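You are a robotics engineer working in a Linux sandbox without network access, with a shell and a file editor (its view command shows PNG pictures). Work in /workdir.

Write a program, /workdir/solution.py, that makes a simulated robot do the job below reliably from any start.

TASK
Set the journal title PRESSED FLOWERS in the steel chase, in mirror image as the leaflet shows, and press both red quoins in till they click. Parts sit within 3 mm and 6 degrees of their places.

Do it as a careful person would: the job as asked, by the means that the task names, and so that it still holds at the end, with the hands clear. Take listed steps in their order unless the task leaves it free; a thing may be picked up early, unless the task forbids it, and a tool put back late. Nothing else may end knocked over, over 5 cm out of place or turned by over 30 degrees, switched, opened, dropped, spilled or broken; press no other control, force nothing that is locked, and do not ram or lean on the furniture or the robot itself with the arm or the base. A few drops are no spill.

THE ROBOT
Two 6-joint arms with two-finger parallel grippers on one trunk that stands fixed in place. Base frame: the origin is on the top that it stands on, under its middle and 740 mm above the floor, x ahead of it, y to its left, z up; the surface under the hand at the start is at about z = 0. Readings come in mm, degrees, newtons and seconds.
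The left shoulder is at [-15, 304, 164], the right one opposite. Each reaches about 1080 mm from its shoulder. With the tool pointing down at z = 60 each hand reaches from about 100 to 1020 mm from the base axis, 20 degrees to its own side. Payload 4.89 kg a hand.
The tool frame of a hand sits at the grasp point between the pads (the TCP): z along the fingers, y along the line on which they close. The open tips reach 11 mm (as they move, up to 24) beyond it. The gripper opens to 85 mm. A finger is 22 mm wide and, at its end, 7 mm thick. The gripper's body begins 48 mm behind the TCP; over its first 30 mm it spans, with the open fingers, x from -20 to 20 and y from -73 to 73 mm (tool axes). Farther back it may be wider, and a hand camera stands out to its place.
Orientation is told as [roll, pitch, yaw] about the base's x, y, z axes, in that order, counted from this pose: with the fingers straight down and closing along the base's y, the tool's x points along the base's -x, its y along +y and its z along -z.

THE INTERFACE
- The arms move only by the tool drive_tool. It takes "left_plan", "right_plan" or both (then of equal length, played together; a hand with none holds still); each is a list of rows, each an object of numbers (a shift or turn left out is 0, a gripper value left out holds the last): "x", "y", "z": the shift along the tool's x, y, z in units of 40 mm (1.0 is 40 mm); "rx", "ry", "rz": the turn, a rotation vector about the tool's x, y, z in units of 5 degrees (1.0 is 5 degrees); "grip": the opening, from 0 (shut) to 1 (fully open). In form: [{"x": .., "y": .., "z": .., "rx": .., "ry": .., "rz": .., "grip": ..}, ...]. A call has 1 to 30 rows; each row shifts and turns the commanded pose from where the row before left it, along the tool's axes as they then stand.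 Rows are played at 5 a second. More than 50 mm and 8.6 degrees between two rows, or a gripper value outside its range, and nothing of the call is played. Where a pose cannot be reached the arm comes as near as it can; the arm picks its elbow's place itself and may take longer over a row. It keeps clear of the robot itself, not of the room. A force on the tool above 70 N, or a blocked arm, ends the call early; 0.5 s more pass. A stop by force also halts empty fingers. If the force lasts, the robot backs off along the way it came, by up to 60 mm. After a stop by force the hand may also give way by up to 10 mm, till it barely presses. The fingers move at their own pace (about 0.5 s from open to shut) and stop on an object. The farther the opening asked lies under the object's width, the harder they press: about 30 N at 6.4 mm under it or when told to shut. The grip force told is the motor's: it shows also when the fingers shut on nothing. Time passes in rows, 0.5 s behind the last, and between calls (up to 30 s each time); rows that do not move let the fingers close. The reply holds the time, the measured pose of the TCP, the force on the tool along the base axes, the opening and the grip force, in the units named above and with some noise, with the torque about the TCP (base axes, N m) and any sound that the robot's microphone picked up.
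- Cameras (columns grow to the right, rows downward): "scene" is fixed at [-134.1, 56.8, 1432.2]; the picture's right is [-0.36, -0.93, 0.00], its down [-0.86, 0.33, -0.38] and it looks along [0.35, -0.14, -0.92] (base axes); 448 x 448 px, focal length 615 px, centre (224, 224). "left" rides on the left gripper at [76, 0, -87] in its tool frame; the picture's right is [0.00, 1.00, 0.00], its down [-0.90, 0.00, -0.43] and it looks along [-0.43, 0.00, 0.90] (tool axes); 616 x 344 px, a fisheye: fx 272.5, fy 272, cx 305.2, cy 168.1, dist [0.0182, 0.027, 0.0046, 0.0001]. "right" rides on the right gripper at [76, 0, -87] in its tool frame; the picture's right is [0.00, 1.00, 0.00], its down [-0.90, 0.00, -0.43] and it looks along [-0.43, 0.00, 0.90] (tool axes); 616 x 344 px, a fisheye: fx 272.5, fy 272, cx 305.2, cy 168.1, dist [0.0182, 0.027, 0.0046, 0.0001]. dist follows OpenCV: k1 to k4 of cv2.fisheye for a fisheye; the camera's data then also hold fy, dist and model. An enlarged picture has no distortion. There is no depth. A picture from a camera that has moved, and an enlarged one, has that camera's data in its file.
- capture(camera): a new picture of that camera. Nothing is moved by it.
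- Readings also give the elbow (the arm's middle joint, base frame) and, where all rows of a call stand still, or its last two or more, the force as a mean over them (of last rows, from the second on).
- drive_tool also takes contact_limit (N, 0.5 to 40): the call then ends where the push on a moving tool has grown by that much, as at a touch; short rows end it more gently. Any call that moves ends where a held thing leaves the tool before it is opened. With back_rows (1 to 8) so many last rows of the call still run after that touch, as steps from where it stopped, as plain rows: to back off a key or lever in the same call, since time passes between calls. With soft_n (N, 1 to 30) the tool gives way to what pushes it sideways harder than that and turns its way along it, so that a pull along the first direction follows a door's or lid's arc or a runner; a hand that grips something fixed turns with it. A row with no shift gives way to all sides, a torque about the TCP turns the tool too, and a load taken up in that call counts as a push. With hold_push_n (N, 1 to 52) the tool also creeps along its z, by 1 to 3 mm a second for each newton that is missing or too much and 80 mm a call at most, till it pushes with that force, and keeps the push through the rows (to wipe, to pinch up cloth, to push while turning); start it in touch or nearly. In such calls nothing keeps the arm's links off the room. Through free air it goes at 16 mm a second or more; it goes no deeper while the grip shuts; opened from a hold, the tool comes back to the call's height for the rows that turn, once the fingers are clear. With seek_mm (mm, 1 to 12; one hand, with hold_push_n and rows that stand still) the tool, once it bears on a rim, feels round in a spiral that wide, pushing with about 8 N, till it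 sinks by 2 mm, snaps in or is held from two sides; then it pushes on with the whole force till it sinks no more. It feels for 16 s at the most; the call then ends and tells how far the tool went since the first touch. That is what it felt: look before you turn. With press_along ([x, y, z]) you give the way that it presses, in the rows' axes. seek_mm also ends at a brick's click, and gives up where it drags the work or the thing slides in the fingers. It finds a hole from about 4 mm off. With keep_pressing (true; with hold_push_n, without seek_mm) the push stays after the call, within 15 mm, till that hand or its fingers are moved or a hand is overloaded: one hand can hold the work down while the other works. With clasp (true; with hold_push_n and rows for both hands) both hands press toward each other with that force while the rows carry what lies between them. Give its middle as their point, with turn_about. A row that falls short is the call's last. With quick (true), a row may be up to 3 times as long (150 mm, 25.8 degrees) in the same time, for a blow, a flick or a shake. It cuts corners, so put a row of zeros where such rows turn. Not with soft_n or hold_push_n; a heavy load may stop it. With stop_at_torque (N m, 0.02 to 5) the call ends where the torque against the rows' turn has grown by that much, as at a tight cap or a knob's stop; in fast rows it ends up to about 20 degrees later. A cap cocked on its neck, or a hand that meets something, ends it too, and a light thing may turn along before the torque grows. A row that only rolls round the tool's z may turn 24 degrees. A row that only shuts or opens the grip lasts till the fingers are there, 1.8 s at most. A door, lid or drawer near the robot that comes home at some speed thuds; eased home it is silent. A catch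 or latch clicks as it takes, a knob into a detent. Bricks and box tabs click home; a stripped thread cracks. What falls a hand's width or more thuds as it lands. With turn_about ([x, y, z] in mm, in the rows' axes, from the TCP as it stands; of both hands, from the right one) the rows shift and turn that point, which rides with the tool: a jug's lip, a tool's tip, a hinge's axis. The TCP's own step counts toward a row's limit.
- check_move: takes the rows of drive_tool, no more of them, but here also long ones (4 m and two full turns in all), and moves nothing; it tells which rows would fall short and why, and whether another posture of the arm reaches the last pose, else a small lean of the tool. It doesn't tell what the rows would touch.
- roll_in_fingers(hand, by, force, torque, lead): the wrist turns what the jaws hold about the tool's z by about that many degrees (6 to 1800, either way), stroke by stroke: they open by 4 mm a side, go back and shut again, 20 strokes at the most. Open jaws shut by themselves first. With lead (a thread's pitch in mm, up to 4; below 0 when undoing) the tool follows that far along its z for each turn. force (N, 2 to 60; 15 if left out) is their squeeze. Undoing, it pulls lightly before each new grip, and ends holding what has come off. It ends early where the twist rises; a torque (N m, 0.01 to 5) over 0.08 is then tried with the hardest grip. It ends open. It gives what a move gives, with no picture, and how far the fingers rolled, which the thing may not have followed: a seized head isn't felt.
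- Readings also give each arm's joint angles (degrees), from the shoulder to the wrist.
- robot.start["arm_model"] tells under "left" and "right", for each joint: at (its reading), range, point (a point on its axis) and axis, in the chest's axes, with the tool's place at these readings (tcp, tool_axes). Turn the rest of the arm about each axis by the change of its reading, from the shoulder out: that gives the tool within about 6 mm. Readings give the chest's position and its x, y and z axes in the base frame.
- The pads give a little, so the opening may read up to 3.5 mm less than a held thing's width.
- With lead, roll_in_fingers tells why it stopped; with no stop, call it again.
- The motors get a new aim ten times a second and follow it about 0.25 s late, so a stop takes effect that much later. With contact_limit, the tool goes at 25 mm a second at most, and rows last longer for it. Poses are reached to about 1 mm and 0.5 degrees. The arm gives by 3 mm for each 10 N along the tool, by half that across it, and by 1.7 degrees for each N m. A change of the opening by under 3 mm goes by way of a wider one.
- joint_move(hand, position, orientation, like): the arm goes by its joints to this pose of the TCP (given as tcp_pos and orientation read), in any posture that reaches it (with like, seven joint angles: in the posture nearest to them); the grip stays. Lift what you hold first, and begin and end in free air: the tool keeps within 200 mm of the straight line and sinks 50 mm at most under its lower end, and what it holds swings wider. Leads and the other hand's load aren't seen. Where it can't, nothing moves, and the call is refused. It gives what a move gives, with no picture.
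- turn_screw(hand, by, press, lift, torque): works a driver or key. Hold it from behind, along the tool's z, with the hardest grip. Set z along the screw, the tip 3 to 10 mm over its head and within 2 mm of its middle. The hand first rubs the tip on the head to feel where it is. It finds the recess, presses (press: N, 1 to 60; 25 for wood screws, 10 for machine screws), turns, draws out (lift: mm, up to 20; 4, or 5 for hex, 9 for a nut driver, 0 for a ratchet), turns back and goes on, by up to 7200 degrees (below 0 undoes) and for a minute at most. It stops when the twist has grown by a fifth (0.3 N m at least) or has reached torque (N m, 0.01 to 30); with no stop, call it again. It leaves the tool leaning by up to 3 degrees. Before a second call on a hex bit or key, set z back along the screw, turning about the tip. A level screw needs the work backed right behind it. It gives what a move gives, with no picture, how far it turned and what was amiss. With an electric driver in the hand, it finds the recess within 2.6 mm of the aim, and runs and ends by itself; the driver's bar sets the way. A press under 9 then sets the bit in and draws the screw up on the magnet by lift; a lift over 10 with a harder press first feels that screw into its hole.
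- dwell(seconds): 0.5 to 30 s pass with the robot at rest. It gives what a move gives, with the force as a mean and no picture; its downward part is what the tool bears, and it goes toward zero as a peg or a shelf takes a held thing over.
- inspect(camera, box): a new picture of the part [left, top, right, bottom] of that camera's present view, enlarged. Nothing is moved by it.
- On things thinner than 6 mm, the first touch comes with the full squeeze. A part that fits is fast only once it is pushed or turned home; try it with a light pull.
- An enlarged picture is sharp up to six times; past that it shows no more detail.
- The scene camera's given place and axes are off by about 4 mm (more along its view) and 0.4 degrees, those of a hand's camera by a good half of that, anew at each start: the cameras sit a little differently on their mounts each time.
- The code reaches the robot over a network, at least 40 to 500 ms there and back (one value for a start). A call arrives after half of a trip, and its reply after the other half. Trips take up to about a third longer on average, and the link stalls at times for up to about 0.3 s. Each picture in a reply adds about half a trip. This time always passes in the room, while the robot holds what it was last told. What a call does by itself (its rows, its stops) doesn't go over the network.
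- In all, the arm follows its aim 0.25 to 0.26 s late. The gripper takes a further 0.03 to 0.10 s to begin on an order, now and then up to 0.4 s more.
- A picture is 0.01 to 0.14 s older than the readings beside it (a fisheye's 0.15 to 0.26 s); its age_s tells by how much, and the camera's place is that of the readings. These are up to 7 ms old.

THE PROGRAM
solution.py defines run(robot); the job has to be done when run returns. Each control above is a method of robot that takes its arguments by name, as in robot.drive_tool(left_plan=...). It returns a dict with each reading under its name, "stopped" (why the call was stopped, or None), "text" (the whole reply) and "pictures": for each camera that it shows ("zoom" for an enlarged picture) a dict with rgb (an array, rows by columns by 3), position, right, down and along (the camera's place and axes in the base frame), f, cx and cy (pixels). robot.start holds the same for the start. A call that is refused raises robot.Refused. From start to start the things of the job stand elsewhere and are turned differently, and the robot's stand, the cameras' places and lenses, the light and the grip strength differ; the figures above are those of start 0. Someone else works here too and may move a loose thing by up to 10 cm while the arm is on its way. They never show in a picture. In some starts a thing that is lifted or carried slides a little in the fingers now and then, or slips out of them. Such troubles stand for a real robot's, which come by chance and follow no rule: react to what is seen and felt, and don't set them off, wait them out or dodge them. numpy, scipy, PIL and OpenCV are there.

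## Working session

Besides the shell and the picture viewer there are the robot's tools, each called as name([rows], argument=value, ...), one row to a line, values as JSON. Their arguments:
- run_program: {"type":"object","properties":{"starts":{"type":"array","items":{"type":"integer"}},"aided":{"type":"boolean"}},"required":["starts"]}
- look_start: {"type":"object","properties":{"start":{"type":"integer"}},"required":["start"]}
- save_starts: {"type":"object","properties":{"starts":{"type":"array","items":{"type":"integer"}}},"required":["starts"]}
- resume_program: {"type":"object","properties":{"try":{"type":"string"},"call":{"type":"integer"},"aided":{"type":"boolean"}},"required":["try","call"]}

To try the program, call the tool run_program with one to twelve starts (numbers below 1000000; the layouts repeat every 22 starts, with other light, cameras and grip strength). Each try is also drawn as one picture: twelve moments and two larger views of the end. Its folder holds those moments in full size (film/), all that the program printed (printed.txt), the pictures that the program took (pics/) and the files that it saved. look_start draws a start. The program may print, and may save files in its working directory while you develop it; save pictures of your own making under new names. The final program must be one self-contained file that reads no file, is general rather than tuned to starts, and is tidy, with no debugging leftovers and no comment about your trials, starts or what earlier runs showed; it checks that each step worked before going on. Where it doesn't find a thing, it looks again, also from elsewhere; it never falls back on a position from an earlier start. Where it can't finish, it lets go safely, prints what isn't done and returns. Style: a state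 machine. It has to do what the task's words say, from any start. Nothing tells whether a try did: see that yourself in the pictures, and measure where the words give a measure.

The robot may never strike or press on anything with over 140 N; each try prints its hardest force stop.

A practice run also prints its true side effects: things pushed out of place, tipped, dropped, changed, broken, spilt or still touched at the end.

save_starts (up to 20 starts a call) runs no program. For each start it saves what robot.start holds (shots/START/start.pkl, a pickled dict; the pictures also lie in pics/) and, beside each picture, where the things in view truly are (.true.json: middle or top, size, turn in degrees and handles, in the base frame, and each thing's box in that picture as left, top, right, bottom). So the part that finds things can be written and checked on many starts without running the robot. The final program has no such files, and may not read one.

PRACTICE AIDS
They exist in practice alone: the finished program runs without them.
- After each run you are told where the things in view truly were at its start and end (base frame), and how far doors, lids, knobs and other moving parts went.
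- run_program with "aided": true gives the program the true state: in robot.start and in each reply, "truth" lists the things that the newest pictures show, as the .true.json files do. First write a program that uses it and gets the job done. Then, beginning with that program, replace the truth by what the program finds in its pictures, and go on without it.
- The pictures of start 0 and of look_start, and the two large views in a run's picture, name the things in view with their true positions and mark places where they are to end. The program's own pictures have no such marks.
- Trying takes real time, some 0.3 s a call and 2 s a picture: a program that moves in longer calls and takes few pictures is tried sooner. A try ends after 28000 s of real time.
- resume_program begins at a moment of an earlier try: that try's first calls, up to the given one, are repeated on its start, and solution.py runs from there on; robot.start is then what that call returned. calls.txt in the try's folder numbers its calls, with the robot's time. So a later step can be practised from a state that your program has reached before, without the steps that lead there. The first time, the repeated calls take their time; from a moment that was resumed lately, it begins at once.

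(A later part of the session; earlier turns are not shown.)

```bash
cd /workdir && cat src/40_bench.py
```

```text
# --------------------------------------------------------------------------- the bench


def slots():
    """What goes where in the chase, in the leaflet's order."""
    for y, kinds in ROWS:
        end = POCKET_END
        for kind in kinds:
            yield kind, Frame.flat(end - SIZES[kind][0] / 2, y, POCKET_FLOOR + SIZES[kind][2] / 2, 0)
            end -= SIZES[kind][0]
    for y, _ in ROWS:
        yield "quoin", Frame.flat((end - POCKET_END) / 2, y, POCKET_FLOOR + SIZES["quoin"][2] / 2, 0)


SLOTS = list(slots())


class Bench:
    """What is known of the things on the table."""

    def __init__(self):
        self.chase, self.leaflet = None, None
        self.loose, self.bare_spots = [], []
        self.empty = list(range(len(SLOTS)))        # the slots that are still to be filled

    @property
    def due(self):
        """The next part, where it is to stand."""
        return self.slot(self.empty[0])

    def slot(self, index):
        return Part(SLOTS[index][0], self.chase @ SLOTS[index][1])

    def filled(self):
        return [i for i in range(len(SLOTS)) if i not in self.empty]

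    def set_parts(self):
        return [self.slot(i) for i in self.filled()]

    def suspect(self, index):
        """Notes that something may lie in or at this slot."""
        slot = self.slot(index)
        self.note([Part(slot.kind if slot.kind in TOP_TINTS else "block", slot.frame, 0)])

    def reopen(self, index):
        """Counts a slot and those behind it as empty again, unless their row is locked."""
        behind = [i for i in self.filled() if i >= index and SLOTS[i][1].origin[1] == SLOTS[index][1].origin[1]]
        if all(SLOTS[i][0] != "quoin" for i in behind):
            self.empty = sorted(self.empty + behind)
            for i in behind:
                self.suspect(i)

    def chase_box(self, margin):
        return Box(self.chase @ Frame.flat(0, 0, CHASE_SIZE[2] / 2, 0), CHASE_SIZE, margin)

    def room(self, height):
        """The mast, the leaflet, bounds short of the walls, and a floor at this height."""
        leaflet, width = (self.leaflet, LEAFLET_WIDTH) if self.leaflet else (Frame.flat(425, 0, 0, 0), 900)
        board = leaflet @ Frame(turn("y", -LEAFLET_SLOPE), (0, 0, 0)) @ Frame.flat(LEAFLET_LENGTH / 2, 0, -70, 0)
        return [Box(Frame.flat(0, 0, height - 100, 0), (4000, 4000, 200), 0), Box(board, (LEAFLET_LENGTH, width, 140), 8),
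                Box(Frame.flat(-18, 0, 107, 0), (190, 60, 30), 5), Box(Frame.flat(770, 0, 0, 0), (200, 4000, 3000), 0),
                *(Box(Frame.flat(0, y, 0, 0), (4000, 200, 3000), 0) for y in (-920, 920)),
                *(Box(Frame.flat(0, 0, 45, yaw), (100, 42, 90), 4) for yaw in (0, 45, 90, 135))]

    def for_travel(self):
        return self.room(36)

    def for_work(self, without=None):
        """All that the hand must keep clear of when it goes down to a part."""
        return (self.room(1.5) + [self.chase_box(0.7)] + [part.box(0.2) for part in self.set_parts()]
                + [part.box(1 if self.on_chase(part) else 3) for part in self.loose if part is not without])

    def floors_at(self, point):
        """The heights at which a part may stand there."""
        if abs(point[1]) > 640 or not -110 < point[0] < 680:
            return ()
        if any(part.distance(point) < 20 for part in self.set_parts()):
            return POCKET_FLOOR, CHASE_SIZE[2], TYPE_TOP
        if self.chase_box(0).distance(np.r_[point[:2], 1]) < 0:
            return POCKET_FLOOR, CHASE_SIZE[2]
        return 0.0, TRAY_FLOOR

    def on_chase(self, part):
        return self.chase_box(0).distance(part.frame.origin * (1, 1, 0) + Z) < 5

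    def is_loose(self, part, views):
        """Whether this is neither a part that is already set nor a red mark of the chase."""
        if part.frame.origin[2] < TYPE_TOP and any(other.distance(part.frame.origin) < 7 for other in self.set_parts()):
            return False
        x, y, _ = self.chase.inverse()(views[0].at_height(part.frame.origin, POCKET_FLOOR + 3))
        at_mark = part.kind == "quoin" and -100 < x < -55 and abs(abs(y) - ROWS[0][0]) < 14
        return not at_mark or self.due.kind == "quoin" and len(views) > 1 and part.support > 0.65

    def parts_in(self, views, height=25.0):
        views = [view.without(self.leaflet(body("leaflet"))) for view in views]
        parts = find_parts(views, self.floors_at, height, self.set_parts())
        return [part for part in parts if self.is_loose(part, views)]

    def note(self, parts):
        """Takes in parts that were just seen, unless a better sight of the same is at hand."""
        for part in sorted(parts, key=lambda part: part.trust):
            near = [old for old in self.loose if old.distance(part.frame.origin) < 13]
            same = [old for old in near if old.distance(part.frame.origin) < 7]
            if not any(old.trust + 0.3 * bool(old.sides_seen) > part.trust + 0.2 for old in same):
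                self.loose = [old for old in self.loose if old not in near] + [part]

    def renew(self, part, views):
        """Takes in pictures of a part's place; gives what lies there now, which is rather the same than not."""
        seen, floors = self.parts_in(views, max(25.0, part.corners[:, 2].max())), self.floors_at(part.frame.origin)
        found = min((other for other in seen if other.distance(part.frame.origin) < 13),
                    key=lambda other: other.distance(part.frame.origin), default=None)
        self.forget(part)
        self.note([other for other in seen if other is not found])
        if floors and part.support and not part.askew and not (found and found.kind in GLYPHS):
            same = refit(part, views, floors)
            if same and self.is_loose(same, views) and not (found and found.support > same.support + 0.08):
                found, same.sides_seen = same, part.sides_seen
        if found:
            self.replace(found)
        return found

    def replace(self, part):
        self.loose = [other for other in self.loose if other.distance(part.frame.origin) > 11] + [part]

    def forget(self, part):
        self.loose = [other for other in self.loose if other is not part]

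    def doubtful(self):
        """Parts that may be something else than they seemed from afar, the likeliest first."""
        spare = collections.Counter(part.kind for part in self.loose)
        spare.subtract([SLOTS[i][0] for i in self.empty] + list(DECOYS))
        return sorted((part for part in self.loose if part.unread or not part.close and spare[part.kind] > 0),
                      key=lambda part: -part.support - part.unread)

    def fallen(self):
        """Letters that may turn out to be the next one once they are stood up."""
        return [part for part in self.loose if part.support > 0.6 and (
            part.sides_seen if part.unread else part.kind in GLYPHS and part.kind not in DECOYS and not part.upright)]

    def map_bare_table(self, views):
        centre = np.array([290.0, 0.0, 0.0])
        picture = mosaic(views, centre, (200, 400), 2)
        coloured = (np.abs(picture @ (1, -1, 0)) > 0.14) | (picture[..., 0] == 0)
        rows, columns = np.nonzero(ndimage.distance_transform_edt(np.pad(~coloured, 1))[1:-1:10, 1:-1:10] > 11)
        self.bare_spots = list(centre + np.c_[20 * columns - 200, 20 * rows - 400, 0 * rows])

    def free_spots(self, part):
        """Places on the bare table with room round them, the roomiest and handiest first."""
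        others = [other for other in self.loose if other is not part]

        def room(spot):
            return min([other.distance(spot) - 20 for other in others] + [self.chase_box(0).distance(spot),
                       -self.leaflet.inverse()(spot)[0] - 30, np.hypot(*spot[:2]) - 140, 70])

        spots = []
        for spot in sorted(self.bare_spots, key=lambda spot: part.distance(spot) - 8 * room(spot)):
            if room(spot) > 25 and part.distance(spot) > 20 and all(np.linalg.norm(spot - s) > 45 for s in spots):
                spots.append(spot)
        return spots[:12]


# --------------------------------------------------------------------------- grasps

RISE = 42.0             # how high parts are lifted
TIPS_ABOVE_FOOT = 12.5  # so that the tips stay above the chase when the part is down in it
PADS_BEHIND = 2.5       # so that the pads stay off the part that was set before
BAR_OPENING = 38.0      # to go over a bar of the chase
PLAY = 3.0              # how far short of its place a letter or spacer goes down


def grip_frame(closing, back, tips, width):
    """The tool in a part's frame: closing along one way, coming from another, the middle of its tips at a point."""
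    return Frame(np.c_[np.cross(back, closing), closing, -back], tips + tip_reach(width) * back)


def twins(part):
    """The part's frames that look alike."""
    return [part.frame @ Frame.flat(0, 0, 0, yaw) for yaw in ((0,) if part.kind in GLYPHS and part.kind != "O" else (0, 180))]


def setting_grips(kind):
    width, _, height = SIZES[kind]
    tips = np.array([min(0, width / 2 - PAD_HALF_WIDTH - PADS_BEHIND), 0, TIPS_ABOVE_FOOT - height / 2])
    return [grip_frame(way, Z, tips, DEPTH) for way in (Y, -Y)]


def table_grip(part, closing, toward, new_up, lean, higher=0.0, aside=0.0):
    """A grip whose hand leans toward a side, with the tips clear of the table both now and with new_up up."""
    up, size = part.up, SIZES[part.kind]
    back = math.cos(math.radians(lean)) * up + math.sin(math.radians(lean)) * toward
    tips = (higher - 3 * part.askew) * up + aside * toward
    for axis in (up, new_up):
        corner = tips @ axis + np.abs(axis) @ size / 2 - PAD_HALF_WIDTH * abs(np.cross(back, closing) @ axis)
        tips = tips + axis * max(0, 3 - corner)
    return grip_frame(closing, back, tips, np.abs(closing) @ size), new_up


def righting_grips(part):
    """Grips that give a fallen part a quarter turn toward upright, each with the way in the part that is then up."""
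    if part.askew or part.unread and part.sides_seen != 4:
        better = []
    elif part.unread or part.up[2] < 0:
        better = part.sides
    else:
        better = [] if part.upright else [Z, -Z] if "spacer" in part.kind else [Z]
    return [table_grip(part, way * np.cross(part.up, new_up), new_up, new_up, lean)
            for lean in (45, 35, 55, 25, 65) for new_up in better for way in (1, -1)]


def level_grips(part):
    """Grips to take a part elsewhere as it lies, the plainest first."""
    variants = itertools.product((0, 12, -12, 24, -24, 34, -34, 44, -44), (0, 4.5, 8), (0, 6, -6))
    for variant in sorted(variants, key=lambda variant: np.abs(variant) @ (1, 3, 2)):
        for closing in part.sides:
            yield table_grip(part, closing, np.cross(closing, part.up), part.up, *variant)


def entrance(arm, tool, openings, obstacles, load, rise=RISE):
    """The arm's pose for this frame of the tool, and one above it with a clear way between them; or None."""
    pose = arm.pose_for(tool)
    if all(arm.clearance(pose, obstacles, opening) >= 0 for opening in openings):
        for way, carried in ((Z, None), (-tool.axes[:, 2], load)):
            above = shifted(pose, way * rise / way[2])
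            if arm.clearance(np.linspace(pose, above, 7)[1:], obstacles, max(openings), carried) >= 0:
                return pose, above
    return None


class Plan:
    """How an arm takes a part, and where to: its slot, or else a spot of the table to take it anew from."""

    def __init__(self, bench, arm, part, frame, grip, name):
        self.arm, self.part, self.grip, self.name = arm, part, grip, name
        self.width = np.abs(grip.axes[:, 1]) @ SIZES[part.kind]
        self.pick, self.put, self.spot = None, None, None
        obstacles, narrowest = bench.for_work(part), SIZES[part.kind].min() if part.vague else self.width
        for play in (18, 12, 8) if part.vague else (12, 9, 6):
            self.opening = self.width + play
            self.pick = entrance(arm, frame @ grip, (self.opening, narrowest), obstacles, self.load)
            if self.pick:
                break

    @property
    def load(self):
        return self.grip.inverse()(body(self.part.kind))

    def aim_at_slot(self, bench):
        tool = bench.due.frame @ Frame.flat(0 if self.part.kind == "quoin" else -PLAY, 0, 0, 0) @ self.grip
        self.spot = None
        self.put = entrance(self.arm, tool, (DEPTH + 8, DEPTH), bench.for_work(self.part), self.load, RISE - POCKET_FLOOR)
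        return self.put

    def aim_at_table(self, bench, up, handy):
        """Chooses a spot to put the part down with this way up; if handy, one where its next step can be done."""
        kind, obstacles, arms = self.part.kind, bench.for_work(self.part), (self.arm, self.arm.other)
        across = unit(np.cross(self.grip.axes[:, 1], up))
        rest, height = np.array([across, np.cross(up, across), up]), np.abs(up) @ SIZES[kind] / 2
        for spot in bench.free_spots(self.part):
            for yaw in sorted(range(0, 360, 30), key=lambda yaw: abs(wrap(yaw - self.pick[0][5]))):
                self.spot = Frame(turn("z", yaw) @ rest, spot + height * Z)
                self.put = entrance(self.arm, self.spot @ self.grip, (self.width + 10, self.width), obstacles, self.load)
                if self.put and (not handy or can_go_on(bench, arms, self.part, self.spot)):
                    return self.put
        return None


def setting_plans(bench, arms, part):
    """The ways to take an upright part straight to the next slot."""
    for arm, frame, (i, grip) in itertools.product(arms, twins(part), enumerate(setting_grips(part.kind))):
        plan = Plan(bench, arm, part, frame, grip, (arm.name, i, *np.round((frame @ grip).axes[:2, 0]).tolist()))
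        if plan.pick and plan.aim_at_slot(bench):
            yield plan


def can_go_on(bench, arms, part, frame):
    """Whether a part that is put down with this frame can be set or stood up from there, if it has to be."""
    placed, bench = copy.copy(part), copy.copy(bench)
    placed.frame = frame
    bench.forget(part)
    if placed.upright and placed.kind == bench.due.kind:
        return any(setting_plans(bench, arms, placed))
    grips = righting_grips(placed)[:12]
    return not grips or any(Plan(bench, arm, placed, frame, grip, None).pick for grip, _ in grips for arm in arms)


def shifting_plans(bench, arms, part):
    """The ways to take a part to a spot of the table, first those that right it."""
    in_vain = 0
    for (grip, up), arm in ((way, arm) for way in itertools.chain(righting_grips(part), level_grips(part)) for arm in arms):
        tool = part.frame @ grip
        plan = Plan(bench, arm, part, part.frame, grip, (arm.name, *np.round(tool.axes[:2, ::2] * 2).ravel().tolist()))
        if plan.pick and plan.aim_at_table(bench, up, handy=in_vain < 5):
            yield plan
        elif plan.pick:
            in_vain += 1
        if in_vain > 9:
            return


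def room_at_slots(bench, arms, chase):
    """The room that a hand has to spare at the tightest of the empty slots, if the chase lies there."""
    def room(arm, tool):
        pose = arm.pose_for(tool)
        return arm.clearance([pose, shifted(pose, RISE * Z)], bench.room(-50), DEPTH + 8)

    return min(max(room(arm, chase @ frame @ grip) for arm in arms for grip in setting_grips(kind))
               for kind, frame in (SLOTS[i] for i in bench.empty))


def drawing_plans(bench, arms, leeway):
    """The ways (arm, grip, shift) to draw the chase by a bar to where the hands have room, the shortest first."""
    obstacles = bench.room(1.5) + [part.box(3) for part in bench.loose + bench.set_parts()]
    grips = [grip_frame(way, Z, (x, y, POCKET_FLOOR + 3), DEPTH)
             for x in (0, -20, 20, -40, 40, -55, 55) for y in BARS for way in (Y, -Y)]
    shifts = [length * turn("z", yaw) @ X for length in range(15, leeway + 1, 15) for yaw in range(0, 360, 30)]
    rooms = [room_at_slots(bench, arms, Frame(np.eye(3), shift) @ bench.chase) for shift in shifts]
    options = sorted(zip(rooms, shifts), key=lambda option: (-min(option[0], 7), np.linalg.norm(option[1]) - option[0] / 9))
    for room, shift in options:
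        if room > 0 and all(bench.chase_box(0).distance(part.corners - shift).min() > 2
                            for part in bench.loose if not bench.on_chase(part)):
            for grip, arm in itertools.product(grips, arms):
                way_in = entrance(arm, bench.chase @ grip, (BAR_OPENING,), obstacles, None)
                if way_in and arm.clearance(shifted(way_in[0], shift), bench.room(1.5), BAR_OPENING) >= 0:
                    yield arm, grip, shift
```

```bash
cd /workdir && cat src/50_job.py
```

```text
# --------------------------------------------------------------------------- the job

SURVEY = ((490, 130, 280), (490, 380, 280), (360, 370, 220), (350, 110, 220), (200, 140, 220))    # for the left hand
SEARCH = [(x, side * y) for side in (1, -1) for x, y in ((110, 130), (300, 100), (440, 120), (500, 420), (260, 420), (120, 300))]


class Stuck(Exception):
    """The job can't go on."""


def pose_looking(point, distance, yaw, slant):
    """The tool's pose from which its camera sees a point, slant degrees from straight above."""
    pitch = 15 - slant
    ray = turn("z", yaw) @ turn("y", -slant) @ -Z
    return np.r_[point - distance * ray - axes_of((0, 0, 0, 0, pitch, yaw)) @ CAMERA_PLACE, 0, pitch, yaw]


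class Job:
    """The state machine. Each state is a method that does one step, checks it, and returns the next state."""

    def __init__(self, robot):
        self.robot, self.bench = robot, Bench()
        self.arms = [Arm(robot, "left"), Arm(robot, "right")]
        self.arms[0].other, self.arms[1].other = self.arms[::-1]
        self.arm = self.arms[0]         # the arm at work; the other one waits
        self.views, self.plan, self.part = [], None, None
        self.failed, self.vantages, self.efforts, self.locked = set(), None, {}, False
        self.leeway = 45                # how far the chase may still be drawn from its place
        self.disturbed = False          # whether the set rows may have been pushed since they were last seen
        self.amiss, self.repairs = [], 3    # the slots that then looked wrong, and how often that may yet be mended

    def run(self):
        state = self.rise
        try:
            while state:
                state = state()
        except (Stuck, self.robot.Refused) as reason:
            self.give_up(reason)

    # ----- helpers

    def spend(self, step, most):
        """Counts an attempt at a step, for the part that is due."""
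        key = step, tuple(self.bench.empty[:1])
        self.efforts[key] = self.efforts.get(key, 0) + 1
        if self.efforts[key] > most:
            raise Stuck(f"too many attempts to {step}")
        return self.efforts[key]

    def use(self, arm):
        """Makes this arm the one at work, once the other is out of its way."""
        if arm.other.stance is not arm.other.park or arm is not self.arm:
            if not any(self.travel(arm.other, arm.other.park) for _ in range(2)):
                raise Stuck(f"the {arm.other.name} arm can't make way")
            arm.other.stance = arm.other.park
        self.arm = arm

    def load(self, arm):
        return self.plan.load if arm.loaded and self.plan else None

    def travel(self, arm, goal, opening=None):
        """Takes the tool to a pose by a clear route, setting an empty hand's opening; tells whether it got there."""
        goal, obstacles, load = arm.unwound(goal), self.bench.for_travel(), self.load(arm)
        opening = opening if load is None else None
        width = max(arm.opening, opening or 0)
        for path in itertools.islice(arm.routes(arm.pose, goal, obstacles, width, load), 4):
            if arm.allows(path):
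                return not arm.follow(path[1:], opening=opening) and arm.settle(goal, 3)
        return False

    def nearest_first(self, point):
        return sorted(self.arms, key=lambda arm: self.effort(arm, point))

    def effort(self, arm, point):
        return abs(np.linalg.norm(point[:2] - arm.base[:2]) - 400) + 220 * (arm is not self.arm)

    def look_at(self, point, radius, distance, ways, arms=None):
        """A picture of a point from the first of these ways (yaw, slant) that an arm can take; or None."""
        for arm in arms or self.nearest_first(point):
            for yaw, slant in ways:
                pose = arm.unwound(pose_looking(point, distance, yaw, slant))
                if arm.clearance(pose, self.bench.for_travel(), 60) >= 0:
                    self.use(arm)
                    if self.travel(arm, pose, 60):
                        return arm.look(point, radius)
        return None

    def overlook(self, point, yaw, arms=None):
        """A wide picture of the table round a point."""
        ways = [(yaw + more, slant) for slant in (0, 15, 30) for more in (0, 90, -90, 180)]
        return self.look_at(np.r_[point[:2], 10], 190, 290, ways, arms)

    def measure(self, part, view):
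        """What lies in a part's place now. A picture from a little aside tells how high a part without print lies."""
        arm, here, views = self.arm, self.arm.pose, [view]
        for aside in () if part.upright and part.kind in GLYPHS else ((35, 35), (35, -35), (0, 45), (0, -45)):
            if len(views) < 2 and self.travel(arm, shifted(here, turn("z", here[5]) @ (*aside, 3))):
                views.append(arm.look(part.frame.origin, 50))
                self.travel(arm, here)
        return self.bench.renew(part, views)

    def fit_chase(self, view):
        """Measures the chase; tells whether it is still about where it was."""
        chase, support = fit("chase", self.bench.chase, [view], (5, 2, 1))
        if support > 0.4:
            self.bench.chase = chase
        return support > 0.4

    def track_chase(self):
        """The same from just above it."""
        tool, load = Frame.tool(self.arm.pose), self.load(self.arm)
        view = self.arm.look(tool((45, 0, 60)), 125)
        return self.fit_chase(view if load is None else view.without(tool(load)))

    def miss(self, point):
        """Has the next search begin round this point."""
        self.vantages = [(point, 0), (point, 120)] + [(xy, yaw) for yaw in (0, 100) for xy in SEARCH]

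    def holds(self):
        return self.arm.loaded and (self.plan.part.vague or abs(self.arm.opening - self.plan.width) < 3.5)

    def aim_at_table(self):
        plan = self.plan
        return any(plan.aim_at_table(self.bench, plan.part.up, handy) for handy in (True, False))

    # ----- getting to know the table

    def rise(self):
        for arm in self.arms:
            arm.follow([np.r_[arm.pose[:2], max(arm.pose[2], 320), arm.pose[3:]]], contact_limit=15)
            arm.stance = arm.pose
        return self.survey

    def survey(self):
        """Pictures of the whole table; finds the chase and the leaflet in them."""
        self.spend("find the chase and the leaflet", 4)
        again, self.views = len(self.views) > 0, []
        for arm in (self.arm, self.arm.other):
            self.use(arm)
            for x, y, z in SURVEY:
                if self.travel(arm, np.array([x, arm.side * y, z + 25 * again, 0, 13, -20 * arm.side * again]), FULL_OPENING):
                    self.views.append(arm.look(Frame.tool(arm.pose)(CAMERA_PLACE + (-57, 0, 295)), 180))
            own = [view for view in self.views if view.arm is arm]
            if not own:
                raise Stuck(f"the {arm.name} arm can't look over the table")
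            arm.table = table_colour(own)
        (chase, chase_support), (leaflet, leaflet_support) = find_chase(self.views), find_leaflet(self.views)
        if chase_support < 0.03 or leaflet_support < 0.08:
            return self.survey
        self.bench.chase, self.bench.leaflet = chase, leaflet
        return self.calibrate

    def calibrate(self):
        """Sets each camera right by the chase, then finds the parts in the survey's pictures."""
        bench = self.bench
        for arm in (self.arm, self.arm.other):
            centre, views = bench.chase(CHASE_SIZE * Z), []
            for yaw in (-90, 0, 90):
                ways = [(arm.side * yaw + more, slant) for more in (0, 25, -25) for slant in (0, 15, 28)]
                views.append(self.look_at(centre, 112, 185, ways, [arm]))
            views = [view for view in views if view]
            if len(views) < 2:
                return self.survey
            bench.chase, support = calibrate(arm, bench.chase, [view for view in self.views if view.arm is arm] + views)
            if support < 0.45:
                return self.survey
        bench.leaflet = fit("leaflet", bench.leaflet, self.views, (4, 2))[0]
        bench.map_bare_table(self.views)
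        bench.loose = []
        bench.note([part for view in self.views for part in bench.parts_in([view])])
        self.miss(bench.chase.origin)
        return self.choose

    # ----- finding the next part

    def plans(self, parts):
        """The ways to bring one of these parts nearer to its slot that haven't failed, the easiest first."""
        bench = self.bench
        direct = [plan for part in parts if part.upright and part.kind == bench.due.kind
                  for plan in setting_plans(bench, self.arms, part)]
        direct.sort(key=lambda plan: self.effort(plan.arm, plan.pick[0]) + 0.5 * abs(plan.pick[0][5] - plan.put[0][5])
                    + 0.3 * abs(plan.pick[0][5] - plan.arm.pose[5]) - 10 * plan.opening)
        shifts = (plan for part in sorted(parts, key=lambda part: not part.upright)
                  for plan in shifting_plans(bench, self.nearest_first(part.frame.origin), part))
        return (plan for plan in itertools.chain(direct, shifts) if self.key(plan) not in self.failed)

    @staticmethod
    def key(plan):
        return plan.name, *np.round(plan.part.frame.origin[:2] / 30).tolist()

    def choose(self):
        """Picks the next thing to do. What has fallen on the chase comes first."""
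        bench = self.bench
        strays = [part for part in bench.loose if bench.on_chase(part)]
        if not bench.empty or self.disturbed and not strays:
            return self.review
        self.spend(f"find a way to the {bench.due.kind}", 80)
        if room_at_slots(bench, self.arms, bench.chase) < (0 if bench.filled() or not self.leeway else 5):
            return self.draw_chase
        self.disturbed |= bool(strays)
        due = [part for part in bench.loose if part.kind == bench.due.kind]
        for to_move, to_examine in (([], [part for part in strays if part.vague or not part.close]),
                                    (strays, strays),
                                    ([part for part in due if part.sides_seen or not part.askew], due + bench.doubtful()),
                                    (bench.fallen() if bench.due.kind in GLYPHS else [], [])):
            self.plan = next(self.plans(to_move), None)
            self.part = next((part for part in to_examine if part.sides_seen is None), None)
            if self.plan or self.part:
                return self.approach if self.plan else self.examine
        return self.search

    def draw_chase(self):
        """Draws the chase a little way out of a place where the hands can't work on it."""
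        bench = self.bench
        arm, grip, shift = next(drawing_plans(bench, self.arms, self.leeway), (None,) * 3)
        if arm is None:
            self.leeway = 0
            if room_at_slots(bench, self.arms, bench.chase) < 0:
                raise Stuck("the hands have no room at the chase")
            return self.choose
        self.spend("draw the chase clear", 4)
        self.use(arm)
        if not self.travel(arm, shifted(arm.pose_for(bench.chase @ grip), RISE * Z), BAR_OPENING):
            return self.choose
        if not self.track_chase():
            return self.refind_chase
        if not arm.follow([arm.pose_for(bench.chase @ grip)], step=5, contact_limit=6):
            arm.grip(0)
            start = arm.pose
            arm.follow([shifted(start, shift)], step=3, contact_limit=30)
            arm.grip(BAR_OPENING)
            bench.chase = Frame(np.eye(3), (arm.pose - start)[:3] * (1, 1, 0)) @ bench.chase
            self.leeway -= round(np.linalg.norm(shift))
        arm.follow([shifted(arm.pose, RISE * Z)], step=15)
        return self.choose if self.track_chase() else self.refind_chase

    def search(self):
        """Looks again, from the next place that is left."""
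        if not self.vantages:
            raise Stuck(f"found no {self.bench.due.kind} within reach")
        view = self.overlook(*self.vantages.pop(0))
        if view:
            self.bench.note(self.bench.parts_in([view]))
        return self.choose

    def examine(self):
        """Looks at a part closely, side by side, till it is clear what it is and how it lies."""
        part, sights, blanks = self.part, [], 0
        for yaw in heading(part.frame.axes @ part.sides[0]) + np.array([0, 180, 90, 270]):
            ways = [(yaw + more, slant) for slant in (42, 32, 24) for more in (0, 25, -25)]
            view = self.look_at(part.frame.origin, 45, 155, ways)
            seen = view and self.measure(part, view)
            if seen:
                sights.append(seen.unread and not seen.askew and read_side(seen, view) or seen)
                part = max(sights, key=lambda sight: sight.trust)
            blanks += bool(view) and not sights
            if blanks > 1 or sights and part.support > 0.7 and (part.askew or not part.unread):
                break
        part.sides_seen = len(sights)
        if sights:
            self.bench.replace(part)
        else:
            self.bench.forget(part)
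        return self.choose

    def approach(self):
        """Goes above the part and measures it there."""
        plan = self.plan
        self.use(plan.arm)
        arrived, self.part = self.travel(plan.arm, plan.pick[1], plan.opening), plan.part
        if arrived and not plan.part.askew:     # a leaning part stays as it was examined, since few sides show it well
            self.part = self.measure(plan.part, plan.arm.look(plan.part.frame.origin, 58))
        there = self.part is not None and self.part.kind == plan.part.kind
        if arrived and there and self.part.close:
            return self.line_up
        self.failed.add(self.key(plan))
        if not there:
            self.miss(plan.part.frame.origin)
        return self.choose if there else self.search

    def line_up(self):
        """Plans the grasp anew for the part as it was just measured."""
        before, self.plan = self.plan, next(self.plans([self.part]), None)
        if self.plan is None:
            return self.choose
        if self.plan.arm is self.arm and np.abs(self.plan.pick[1] - self.arm.pose).max() < 13:
            return self.pick
        self.spend("reach the part", 12)
        if self.plan.name != before.name:
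            self.failed.add(self.key(before))
        return self.approach

    # ----- moving it

    def pick(self):
        plan, arm = self.plan, self.arm
        self.spend("grasp the part", 18)
        pose, above = plan.pick
        arm.follow([above], opening=plan.opening)
        if not arm.follow([pose], step=5, contact_limit=6):
            arm.settle(pose, 0.8)
        if np.linalg.norm(arm.pose[:3] - pose[:3]) > 3:
            arm.follow([above])
            self.failed.add(self.key(plan))
            plan.part.sides_seen = None
            return self.choose
        if arm.stopped:
            arm.follow([shifted(arm.pose, 2 * Z)])
        plan.grip = (Frame.tool(pose) @ plan.grip.inverse()).inverse() @ Frame.tool(arm.pose)
        arm.grip(0)
        self.bench.forget(plan.part)
        caught = self.holds() and arm.follow([above], step=5, contact_limit=12) and self.holds()
        if caught:
            arm.follow([pose], step=2, contact_limit=20)
            self.locked = plan.part.kind == "quoin" and plan.part.fills(self.bench.due)
            if self.locked:
                return self.release
        if self.holds() and not caught:
            return self.carry
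        if caught or plan.part.askew:
            self.failed.add(self.key(plan))
        arm.grip(plan.opening)
        arm.follow([above])
        return self.lose

    def lose(self):
        """The part isn't in the hand: looks for it, beginning here."""
        if self.bench.due.distance(self.arm.pose) < 40:
            self.bench.suspect(self.bench.empty[0])
        self.arm.grip(40)
        self.miss(self.arm.pose[:3])
        return self.search

    def carry(self):
        plan, arm = self.plan, self.arm
        self.spend("carry the part", 24)
        arrived = self.travel(arm, plan.put[1])
        if not self.holds():
            return self.lose
        if not arrived:
            return self.carry if arm.stopped else self.divert
        expected = Frame.tool(arm.pose) @ plan.grip.inverse()
        if plan.part.upright and not plan.part.unread:
            held = find_in_hand(plan.part.kind, expected, arm.look(expected.origin, 30))
            if held.support > 0.45:
                plan.grip = held.frame.inverse() @ Frame.tool(arm.pose)
            elif not plan.spot:
                return self.divert
        return self.put_down if plan.spot else self.aim

    def divert(self):
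        """The part can't go where it was meant to as it is held: takes it to a spot of the table."""
        self.spend("put the part down", 6)
        self.failed.add(self.key(self.plan))
        if not self.aim_at_table():
            raise Stuck("no place to put the part down")
        return self.carry

    def put_down(self):
        plan, arm = self.plan, self.arm
        tool, placed = plan.spot @ plan.grip, Part(plan.part.kind, plan.spot)
        pose = arm.pose_for(tool)
        above = shifted(pose, plan.put[1][:3] - plan.put[0][:3])
        arm.follow([above])
        if not arm.follow([shifted(pose, (TRAY_FLOOR + 3) * Z)], step=5, contact_limit=4):
            arm.follow([shifted(pose, -5 * Z)], step=1, contact_limit=3)
        if not self.holds():
            arm.follow([above])
            return self.lose
        if arm.pose[2] - pose[2] > TRAY_FLOOR + 7:
            arm.follow([above])
            self.bench.bare_spots = [spot for spot in self.bench.bare_spots if placed.distance(spot) > 45]
            return self.divert
        arm.follow([shifted(arm.pose, 0.5 * Z)])
        arm.grip(plan.width + 10)
        arm.follow([above], step=20)
        return self.choose if self.measure(placed, arm.look(plan.spot.origin, 58)) else self.lose

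    # ----- setting it

    def aim(self):
        if not self.track_chase():
            return self.refind_chase
        return self.lower if self.plan.aim_at_slot(self.bench) else self.divert

    def refind_chase(self):
        """Looks for the chase from higher up, each time from another side."""
        attempt, bench = self.spend("find the chase again", 4), self.bench
        view = self.overlook(bench.chase.origin, self.arm.pose[5] + 60 * (attempt > 1), [self.arm])
        chase, support = find_chase([view]) if view else (None, 0)
        if support < 0.4:
            return self.refind_chase
        bench.chase = chase
        if not self.arm.loaded:
            return self.choose
        return self.carry if self.plan.aim_at_slot(bench) else self.divert

    def lower(self):
        """Takes the part down into the pocket; at the rim the hand pushes a little, then feels for the way in."""
        arm, (pose, above) = self.arm, self.plan.put
        arm.clicked = False
        arm.follow([above])
        if not arm.follow([shifted(pose, 14 * Z)], step=5, contact_limit=6):
            arm.settle(shifted(pose, 14 * Z), 0.9)
            arm.follow([shifted(pose, -2 * Z)], step=2, contact_limit=5)
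            if self.holds() and 5 < arm.pose[2] - pose[2] < 10:
                arm.follow([shifted(pose, -Z)], step=1.2, contact_limit=9)
            if self.holds() and 5 < arm.pose[2] - pose[2] < 12:
                arm.drive([{}, {}], hold_push_n=7, seek_mm=3)
        if self.holds() and arm.pose[2] - pose[2] > 5:
            return self.back_out
        return self.press if self.plan.part.kind == "quoin" else self.close_up

    def back_out(self):
        """The part hasn't gone in: aims anew, and every third time puts it down to see what is amiss."""
        self.arm.follow([self.plan.put[1]])
        if self.spend("get the part into the chase", 9) % 3:
            return self.carry
        self.disturbed = True
        return self.divert

    def close_up(self):
        """Slides the part along the row up to the one before."""
        arm, along = self.arm, self.bench.chase.axes[:, 0]
        if self.holds():
            arm.follow([shifted(arm.pose, 0.8 * Z)])
            way = (self.plan.put[0][:3] - arm.pose[:3]) @ along + PLAY + 0.2
            arm.follow([shifted(arm.pose, way * along)], step=0.8, contact_limit=6)
        return self.release

    def press(self):
        """Presses the quoin on down till it clicks. One that holds against a light pull is home too."""
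        arm, above = self.arm, self.plan.put[1]
        for _ in range(3):
            if self.holds() and not arm.clicked:
                arm.follow([shifted(arm.pose, -6 * Z)], step=0.8, contact_limit=12)
        self.locked = arm.clicked
        if self.holds() and not self.locked:
            arm.follow([self.plan.put[0]])
            self.locked = arm.follow([above], step=1, contact_limit=6) and self.holds()
        return self.back_out if self.holds() and not self.locked else self.release

    def release(self):
        self.arm.grip(DEPTH + 8)
        self.arm.follow([shifted(self.arm.pose, (RISE - POCKET_FLOOR) * Z)], step=15)
        return self.verify

    def verify(self):
        """Sees whether the part stands in its slot."""
        self.track_chase()
        bench, slot = self.bench, self.bench.due
        self.part = find_in_slot(slot, bench.slot(bench.empty[0] - 1), self.arm.look(slot.frame.origin, 45))
        if self.part is None:
            return self.lose
        if not self.part.fills(slot) or slot.kind == "quoin" and not self.locked:
            bench.replace(self.part)
            return self.line_up
        bench.loose = [part for part in bench.loose if slot.distance(part.frame.origin) > 7]
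        bench.empty.pop(0)
        self.failed = set()
        self.miss(bench.chase.origin)
        return self.review if slot.kind == "narrow spacer" else self.choose

    def review(self):
        """Looks over what is set, from another side if need be; what is out of place is to be set again."""
        bench, looks = self.bench, 0
        self.disturbed, self.amiss = True, bench.filled()
        for yaw in bench.chase.yaw + np.array([90, -90, 0]):
            ways = [(yaw + more, slant) for slant in (0, 15, 28) for more in (0, 40, -40)]
            view = self.look_at(bench.chase(CHASE_SIZE * Z), 112, 185, ways) if self.amiss else None
            if view and not self.fit_chase(view):
                return self.refind_chase
            if view:
                looks, self.amiss = looks + 1, [i for i in self.amiss if not is_set(bench.slot(i), view)]
        self.disturbed = False
        if self.amiss and looks > 1 and self.repairs:
            self.repairs, self.efforts = self.repairs - 1, {}
            for index in self.amiss:
                bench.reopen(index)
        return self.choose if bench.empty else self.finish

    # ----- ending

    def finish(self):
        self.travel(self.arm, self.arm.park)
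        print("Not done: not seen in place:" if self.amiss else "Done.", ", ".join(SLOTS[i][0] for i in self.amiss))

    def give_up(self, reason):
        """Sets down what the hand holds, takes the hand away and tells what is left to do."""
        arm, plan = self.arm, self.plan
        with contextlib.suppress(self.robot.Refused):
            if arm.loaded and plan:
                if self.aim_at_table():
                    self.travel(arm, plan.put[1])
                arm.follow([np.r_[arm.pose[:2], 20, arm.pose[3:]]], step=3, contact_limit=3)
                arm.grip(plan.width + 10)
            arm.follow([shifted(arm.pose, RISE * Z)], contact_limit=10)
            self.travel(arm, arm.park)
        print(f"Not done ({reason}). Still to be set:", ", ".join(SLOTS[i][0] for i in self.bench.empty))


def run(robot):
    Job(robot).run()
```

```bash
cd /workdir && cat src/35_parts.py
```

```text
# --------------------------------------------------------------------------- the parts


class Part:
    """A letter, spacer or quoin as last seen."""

    def __init__(self, kind, frame, support=1.0, scale=0.0):
        if "spacer" in kind and frame.axes[2, 2] < 0:       # it is the same either way up
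            frame = frame @ Frame(turn("x", 180), np.zeros(3))
        self.kind, self.frame, self.support = kind, frame, support
        self.close = scale > 3.2        # seen from near enough to be grasped
        self.sides_seen = None          # from how many sides it was examined, if it was

    @property
    def corners(self):
        return self.frame(body(self.kind))

    @property
    def upright(self):
        return self.frame.axes[2, 2] > 0.99

    @property
    def askew(self):
        return np.abs(self.frame.axes[2]).max() < 0.99

    @property
    def up(self):
        """The way in the part that points up."""
        return self.frame.axes[2] if self.askew else np.round(self.frame.axes[2])

    @property
    def sides(self):
        """The four level ways in the part that are nearest to the normals of its faces."""
        normals = sorted(np.vstack([np.eye(3), -np.eye(3)]), key=lambda normal: abs(normal @ self.up))
        return [unit(normal - (normal @ self.up) * self.up) for normal in normals[:4]]

    @property
    def unread(self):
        return self.kind in BLOCKS

    @property
    def vague(self):
        """Whether it is unknown how wide it will be between the fingers."""
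        return self.askew or self.unread

    @property
    def trust(self):
        return self.support + 0.5 * (not self.unread) + 0.3 * self.close

    def box(self, margin):
        return Box(self.frame, SIZES[self.kind], margin)

    def distance(self, point):
        return np.linalg.norm(self.frame.origin[:2] - point[:2])

    def fills(self, slot):
        return self.distance(slot.frame.origin) < 2.6 and abs(wrap(self.frame.yaw - slot.frame.yaw)) < 4


def resting(kind, frame, view, floor):
    """The frame, moved along the camera's ray till the part stands on the floor at this height."""
    return Frame(frame.axes, view.at_height(frame.origin, floor - (body(kind) @ frame.axes[2]).min()))


def fit_resting(kind, frame, views, floors):
    """Fits a part that stands on one of these floors, where the first picture shows this frame."""
    fits = [fit(kind, resting(kind, frame, views[0], floor), views) for floor in floors]
    return Part(kind, *max(fits, key=lambda found: found[1]), views[0].scale(frame.origin))


def refit(part, views, floors):
    """The part measured anew, if it still lies as it did; a fallen letter is measured as a plain block."""
    kind = part.kind
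    if kind in GLYPHS and not part.upright:
        kind = min(BLOCKS, key=lambda block: abs(BLOCKS[block] - WIDTHS[part.kind]))
    found = fit_resting(kind, part.frame, views, floors)
    found.kind = part.kind
    return found if found.support > 0.6 else None


@functools.lru_cache(maxsize=None)
def letter_stamps():
    """For each letter and each 10 degrees, a filter that gives how much lighter the wood is than the ink."""
    stamps = []
    for letter in GLYPHS:
        ink, half = [loop for _, loop in marks(letter)], SIZES[letter][0] / 2 - 0.5
        areas = [(1, [rectangle(-half, half, -11.5, 11.5)] + ink), (-1, ink)]
        stamps.append([stamp(areas, yaw, 17).ravel() for yaw in range(0, 360, 10)])
    return np.array(stamps)


def likely_letters(view, face):
    """The letters, with their frames, that may be printed near the origin of this plane."""
    logs, _ = view.flattened(face, (25, 25))
    windows = np.lib.stride_tricks.sliding_window_view(logs[..., 0], (35, 35)).reshape(17 * 17, -1)
    contrast = letter_stamps() @ np.ascontiguousarray(windows.T)
    found = []
    for letter, table in zip(GLYPHS, contrast):
        best = table.max(1).argmax()
        for near in (best, best + 18):
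            yaws = np.arange(near - 1, near + 2) % 36
            yaw, row, column = np.unravel_index(table[yaws].argmax(), (3, 17, 17))
            place = Frame.flat(column - 8, row - 8, -SIZES[letter][2] / 2, 10 * yaws[yaw])
            found.append((table[yaws].max(), letter, face @ place))
    found.sort(key=lambda entry: -entry[0])
    return [(letter, frame) for value, letter, frame in found[:5] if value > max(0.3, 0.8 * found[0][0])]


def likeness(part, view):
    """The correlation between the picture and the letter's face with a little of its dark surround."""
    size, ink = SIZES[part.kind], [loop for _, loop in marks(part.kind)]
    logs, _ = view.flattened(part.frame @ Frame.flat(0, 0, size[2] / 2, 0), (13, 13), 0.5)
    face = stamp([(1, [rectangle(-size[0] / 2, size[0] / 2, -DEPTH / 2, DEPTH / 2)] + ink)], 0, 13, 0.5)
    return np.corrcoef(np.exp(logs[..., 0]).ravel(), cv2.GaussianBlur(face, (0, 0), 1).ravel())[0, 1]


def read_letter(view, point, floors):
    likely = likely_letters(view, Frame.flat(*point, 0))
    parts = [fit_resting(letter, frame, [view], floors) for letter, frame in likely]
    for part in parts:
        part.support = (part.support + likeness(part, view)) / 2
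    return max((part for part in parts if part.support > 0.6), key=lambda part: part.support, default=None)


def read_side(block, view):
    """The letter on an upright face of a block that has fallen over, if the picture shows one."""
    parts = []
    for axis in np.vstack([np.eye(3), -np.eye(3)]):
        out, middle = block.frame.axes @ axis, block.frame(axis * SIZES[block.kind] / 2)
        if abs(out[2]) < 0.5 and out @ unit(view.camera.origin - middle) > 0.25:
            for letter, frame in likely_letters(view, Frame(np.c_[np.cross(Z, out), Z, out], middle)):
                square = np.round(block.frame.axes.T @ frame.axes)
                if np.abs(square).sum() == 3:
                    floor = block.corners[:, 2].min()
                    parts.append(fit_resting(letter, Frame(block.frame.axes @ square, frame.origin), [view], [floor]))
    return max((part for part in parts if part.support > 0.7), key=lambda part: part.support + likeness(part, view),
               default=None)


def find_in_hand(kind, frame, view):
    """A held part, which may have slid or swung in the fingers since it had this frame."""
    best = Part(kind, frame, 0)
    for swing in (0.2,) if kind in GLYPHS else (0, 0.2):        # a plain part shows a small swing poorly
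        for along, down in ((0, 0), (0, 4), (0, -4), (4, 0), (-4, 0), (0, 8)):
            start = Frame(frame.axes, frame.origin + view.tool.axes @ (along, 0, down))
            found = Part(kind, *fit(kind, start, [view], (3, 2, 1.2, 0.7), (3, 1, 3, 0, swing, 0.02), view.tool))
            best = max(best, found, key=lambda part: part.support)
            if best.support > 0.8:
                break
        if best.support > 0.68:
            break
    return best


def top_colour(part, view):
    """How clearly the picture has the colour of a spacer or quoin where its top should be; 0.25 is enough."""
    size = SIZES[part.kind]
    logs, _ = view.flattened(part.frame @ Frame.flat(0, 0, size[2] / 2 + 1, 0), size[:2] / 2 - 3)
    return np.percentile((logs - view.arm.table) @ TOP_TINTS[part.kind], 25)


def find_in_slot(slot, before, view):
    """The part that stands in this slot, behind the one before, or a little short of it; or None."""
    if slot.kind == "quoin":
        return slot if top_colour(slot, view) > 0.25 else None
    views = [view if slot.kind in GLYPHS else view.without(before.corners)]
    fits = [fit(slot.kind, slot.frame @ Frame.flat(-short, 0, 0, 0), views) for short in (0, 3, 6)]
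    part = Part(slot.kind, *max(fits, key=lambda found: found[1]), view.scale(slot.frame.origin))
    return part if part.support > (0.65 if slot.kind in GLYPHS else 0.82 - top_colour(part, view) / 2) else None


def is_set(slot, view):
    """Whether a picture of the whole chase shows the right part in this slot."""
    if slot.kind in TOP_TINTS:
        return top_colour(slot, view) > 0.25
    part = find_in_slot(slot, None, view)
    return part is not None and part.fills(slot)


def covering(kind, view, plane, votes, turns, floor, count):
    """Of the frames with these axes on this floor, the few whose silhouettes on a plane gather the most votes."""
    corners = body(kind) @ turns.transpose(0, 2, 1)
    origins = view.at_height(plane.origin[None], floor - corners[..., 2:].min(1))
    silhouettes = plane.inverse()(view.at_height(origins[:, None] + corners, plane.origin[2]))[..., :2]
    stamps = np.zeros((len(turns), 61, 61), np.float32)
    for canvas, silhouette in zip(stamps, silhouettes):
        cv2.fillConvexPoly(canvas, cv2.convexHull(np.round(16 * (silhouette + 30)).astype(np.int32)), 1, shift=4)
    windows = np.lib.stride_tricks.sliding_window_view(votes, (61, 61)).reshape(17 * 17, -1)
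    sums = stamps.reshape(len(turns), -1) @ windows.T
    rows, columns = np.divmod(sums.argmax(1), 17)
    return [Frame(turns[i], origins[i] + (columns[i] - 8, rows[i] - 8, 0)) for i in np.argsort(-sums.max(1))[:count]]


def match_blob(kinds, views, plane, votes, floors):
    """The part, standing, lying or leaning, whose silhouette covers the votes round the plane's origin; or None."""
    view, scale = views[0], views[0].scale(plane.origin)
    yaws, rests = turn("z", np.arange(0, 180, 10)[:, None]), [np.eye(3), turn("y", 90), turn("x", 90)]
    if "quoin" in kinds and scale > 3:
        rests += [turn("y", -90), turn("x", -90), turn("x", 180)]
    flat = max((fit_resting(kind, frame, views, floors) for kind in kinds for rest in rests
                for frame in covering(kind, view, plane, votes, yaws @ rest, floors[0], 2)),
               key=lambda part: part.support + 0.05 * part.upright)
    if flat.support < (0.65 if len(views) > 1 else 0.4):
        turns = Rotation.random(2000, 0).as_matrix()
        parts = [Part(kind, *fit(kind, frame, views, (4, 2.5, 1.2, 0.7), LEANING), scale) for kind in kinds
                 for floor in floors for frame in covering(kind, view, plane, votes, turns, floor, 8 // len(kinds))]
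        for part in sorted(parts, key=lambda part: -part.support):
            if part.support > max(0.5, flat.support + 0.15) and part.corners[:, 2].min() > floors[0] - 3:
                return part
    return flat if flat.support > (0.3 if flat.unread else 0.4) else None


def colour_masks(logs, table):
    """Where a picture has the colour of each kind of part. Yellow pales where it is very bright."""
    glaring, logs = logs[..., 0] > math.log(235), logs - table
    red, yellow = logs[..., 0] - logs[..., 1], logs[..., 1] - logs[..., 2]
    return {("quoin",): (red > 0.5) & (yellow < 0.25),
            ("narrow spacer",): (yellow > 0.4 - 0.2 * glaring) & (yellow > 1.35 * red),
            ("wide spacer",): (logs @ TINTS["wide spacer"] > 0.5) & (yellow < -0.15),
            tuple(BLOCKS): (red > 0.12) & (red < 0.6) & (yellow > 0.1) & (yellow < 0.6)}


def disc(diameter):
    return cv2.getStructuringElement(cv2.MORPH_ELLIPSE, (diameter, diameter))


def find_parts(views, floors_at, height, set_parts):
    """The parts with tops at about this height that the first picture shows whole; the others help to measure them.

    floors_at tells at what heights a part may stand at a point.
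    """
    view = views[0]
    plane = Frame.flat(*view.at_height(view.camera((0, 0, 100)), height), 0)
    half = round(min(480 / view.scale(plane.origin), 300))
    logs, seen = view.flattened(plane, (half, half))
    masks, logs, parts = colour_masks(cv2.GaussianBlur(logs, (0, 0), 0.7), view.arm.table), logs - view.arm.table, []

    def point_at(row, column):
        return plane((column - half, row - half, 0))

    def take(part):
        if part and view.sees(part.corners) and all(other.distance(part.frame.origin) > 9 for other in parts):
            parts.append(part)

    ink = cv2.morphologyEx(logs[..., 0].astype(np.float32), cv2.MORPH_BLACKHAT, disc(7))
    warm = cv2.dilate(((logs[..., 0] - logs[..., 2] > 0.1) & (logs[..., 0] > -0.3)).astype(np.uint8), disc(5))
    inky = cv2.GaussianBlur(np.clip(ink - 0.15, 0, 0.6) * warm * seen, (0, 0), 5)
    for point in itertools.starmap(point_at, np.argwhere((inky == ndimage.maximum_filter(inky, 11)) & (inky > 0.06))):
        if floors_at(point) and all(part.distance(point) > 9 for part in parts):
            take(read_letter(view, point, floors_at(point)))
    for kinds, mask in masks.items():
        wooden = "block" in kinds
        alike = [part for part in set_parts if wooden or part.kind in kinds] + parts * (wooden or "narrow spacer" in kinds)
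        rest = [each.without(*(part.corners for part in alike)) for each in views]
        free = cv2.erode(rest[0].flattened(plane, (half, half))[1].astype(np.uint8), disc(3))
        mask = cv2.morphologyEx(mask.astype(np.uint8), cv2.MORPH_CLOSE, disc(7 if wooden else 3)) & free
        votes = np.pad(np.where(mask, 1 + 0.35 * logs.max(2), -1.0 * free).astype(np.float32), 38)
        blobs = cv2.connectedComponentsWithStats(cv2.morphologyEx(mask, cv2.MORPH_OPEN, disc(11 if wooden else 7)))
        for area, (column, row) in zip(blobs[2][1:, cv2.CC_STAT_AREA], blobs[3][1:].round().astype(int)):
            point = point_at(row, column)
            if 150 < area < 1500 and floors_at(point):
                window = votes[row:row + 77, column:column + 77]
                take(match_blob(kinds, rest, Frame.flat(*point, 0), window, floors_at(point)))
    return parts
```

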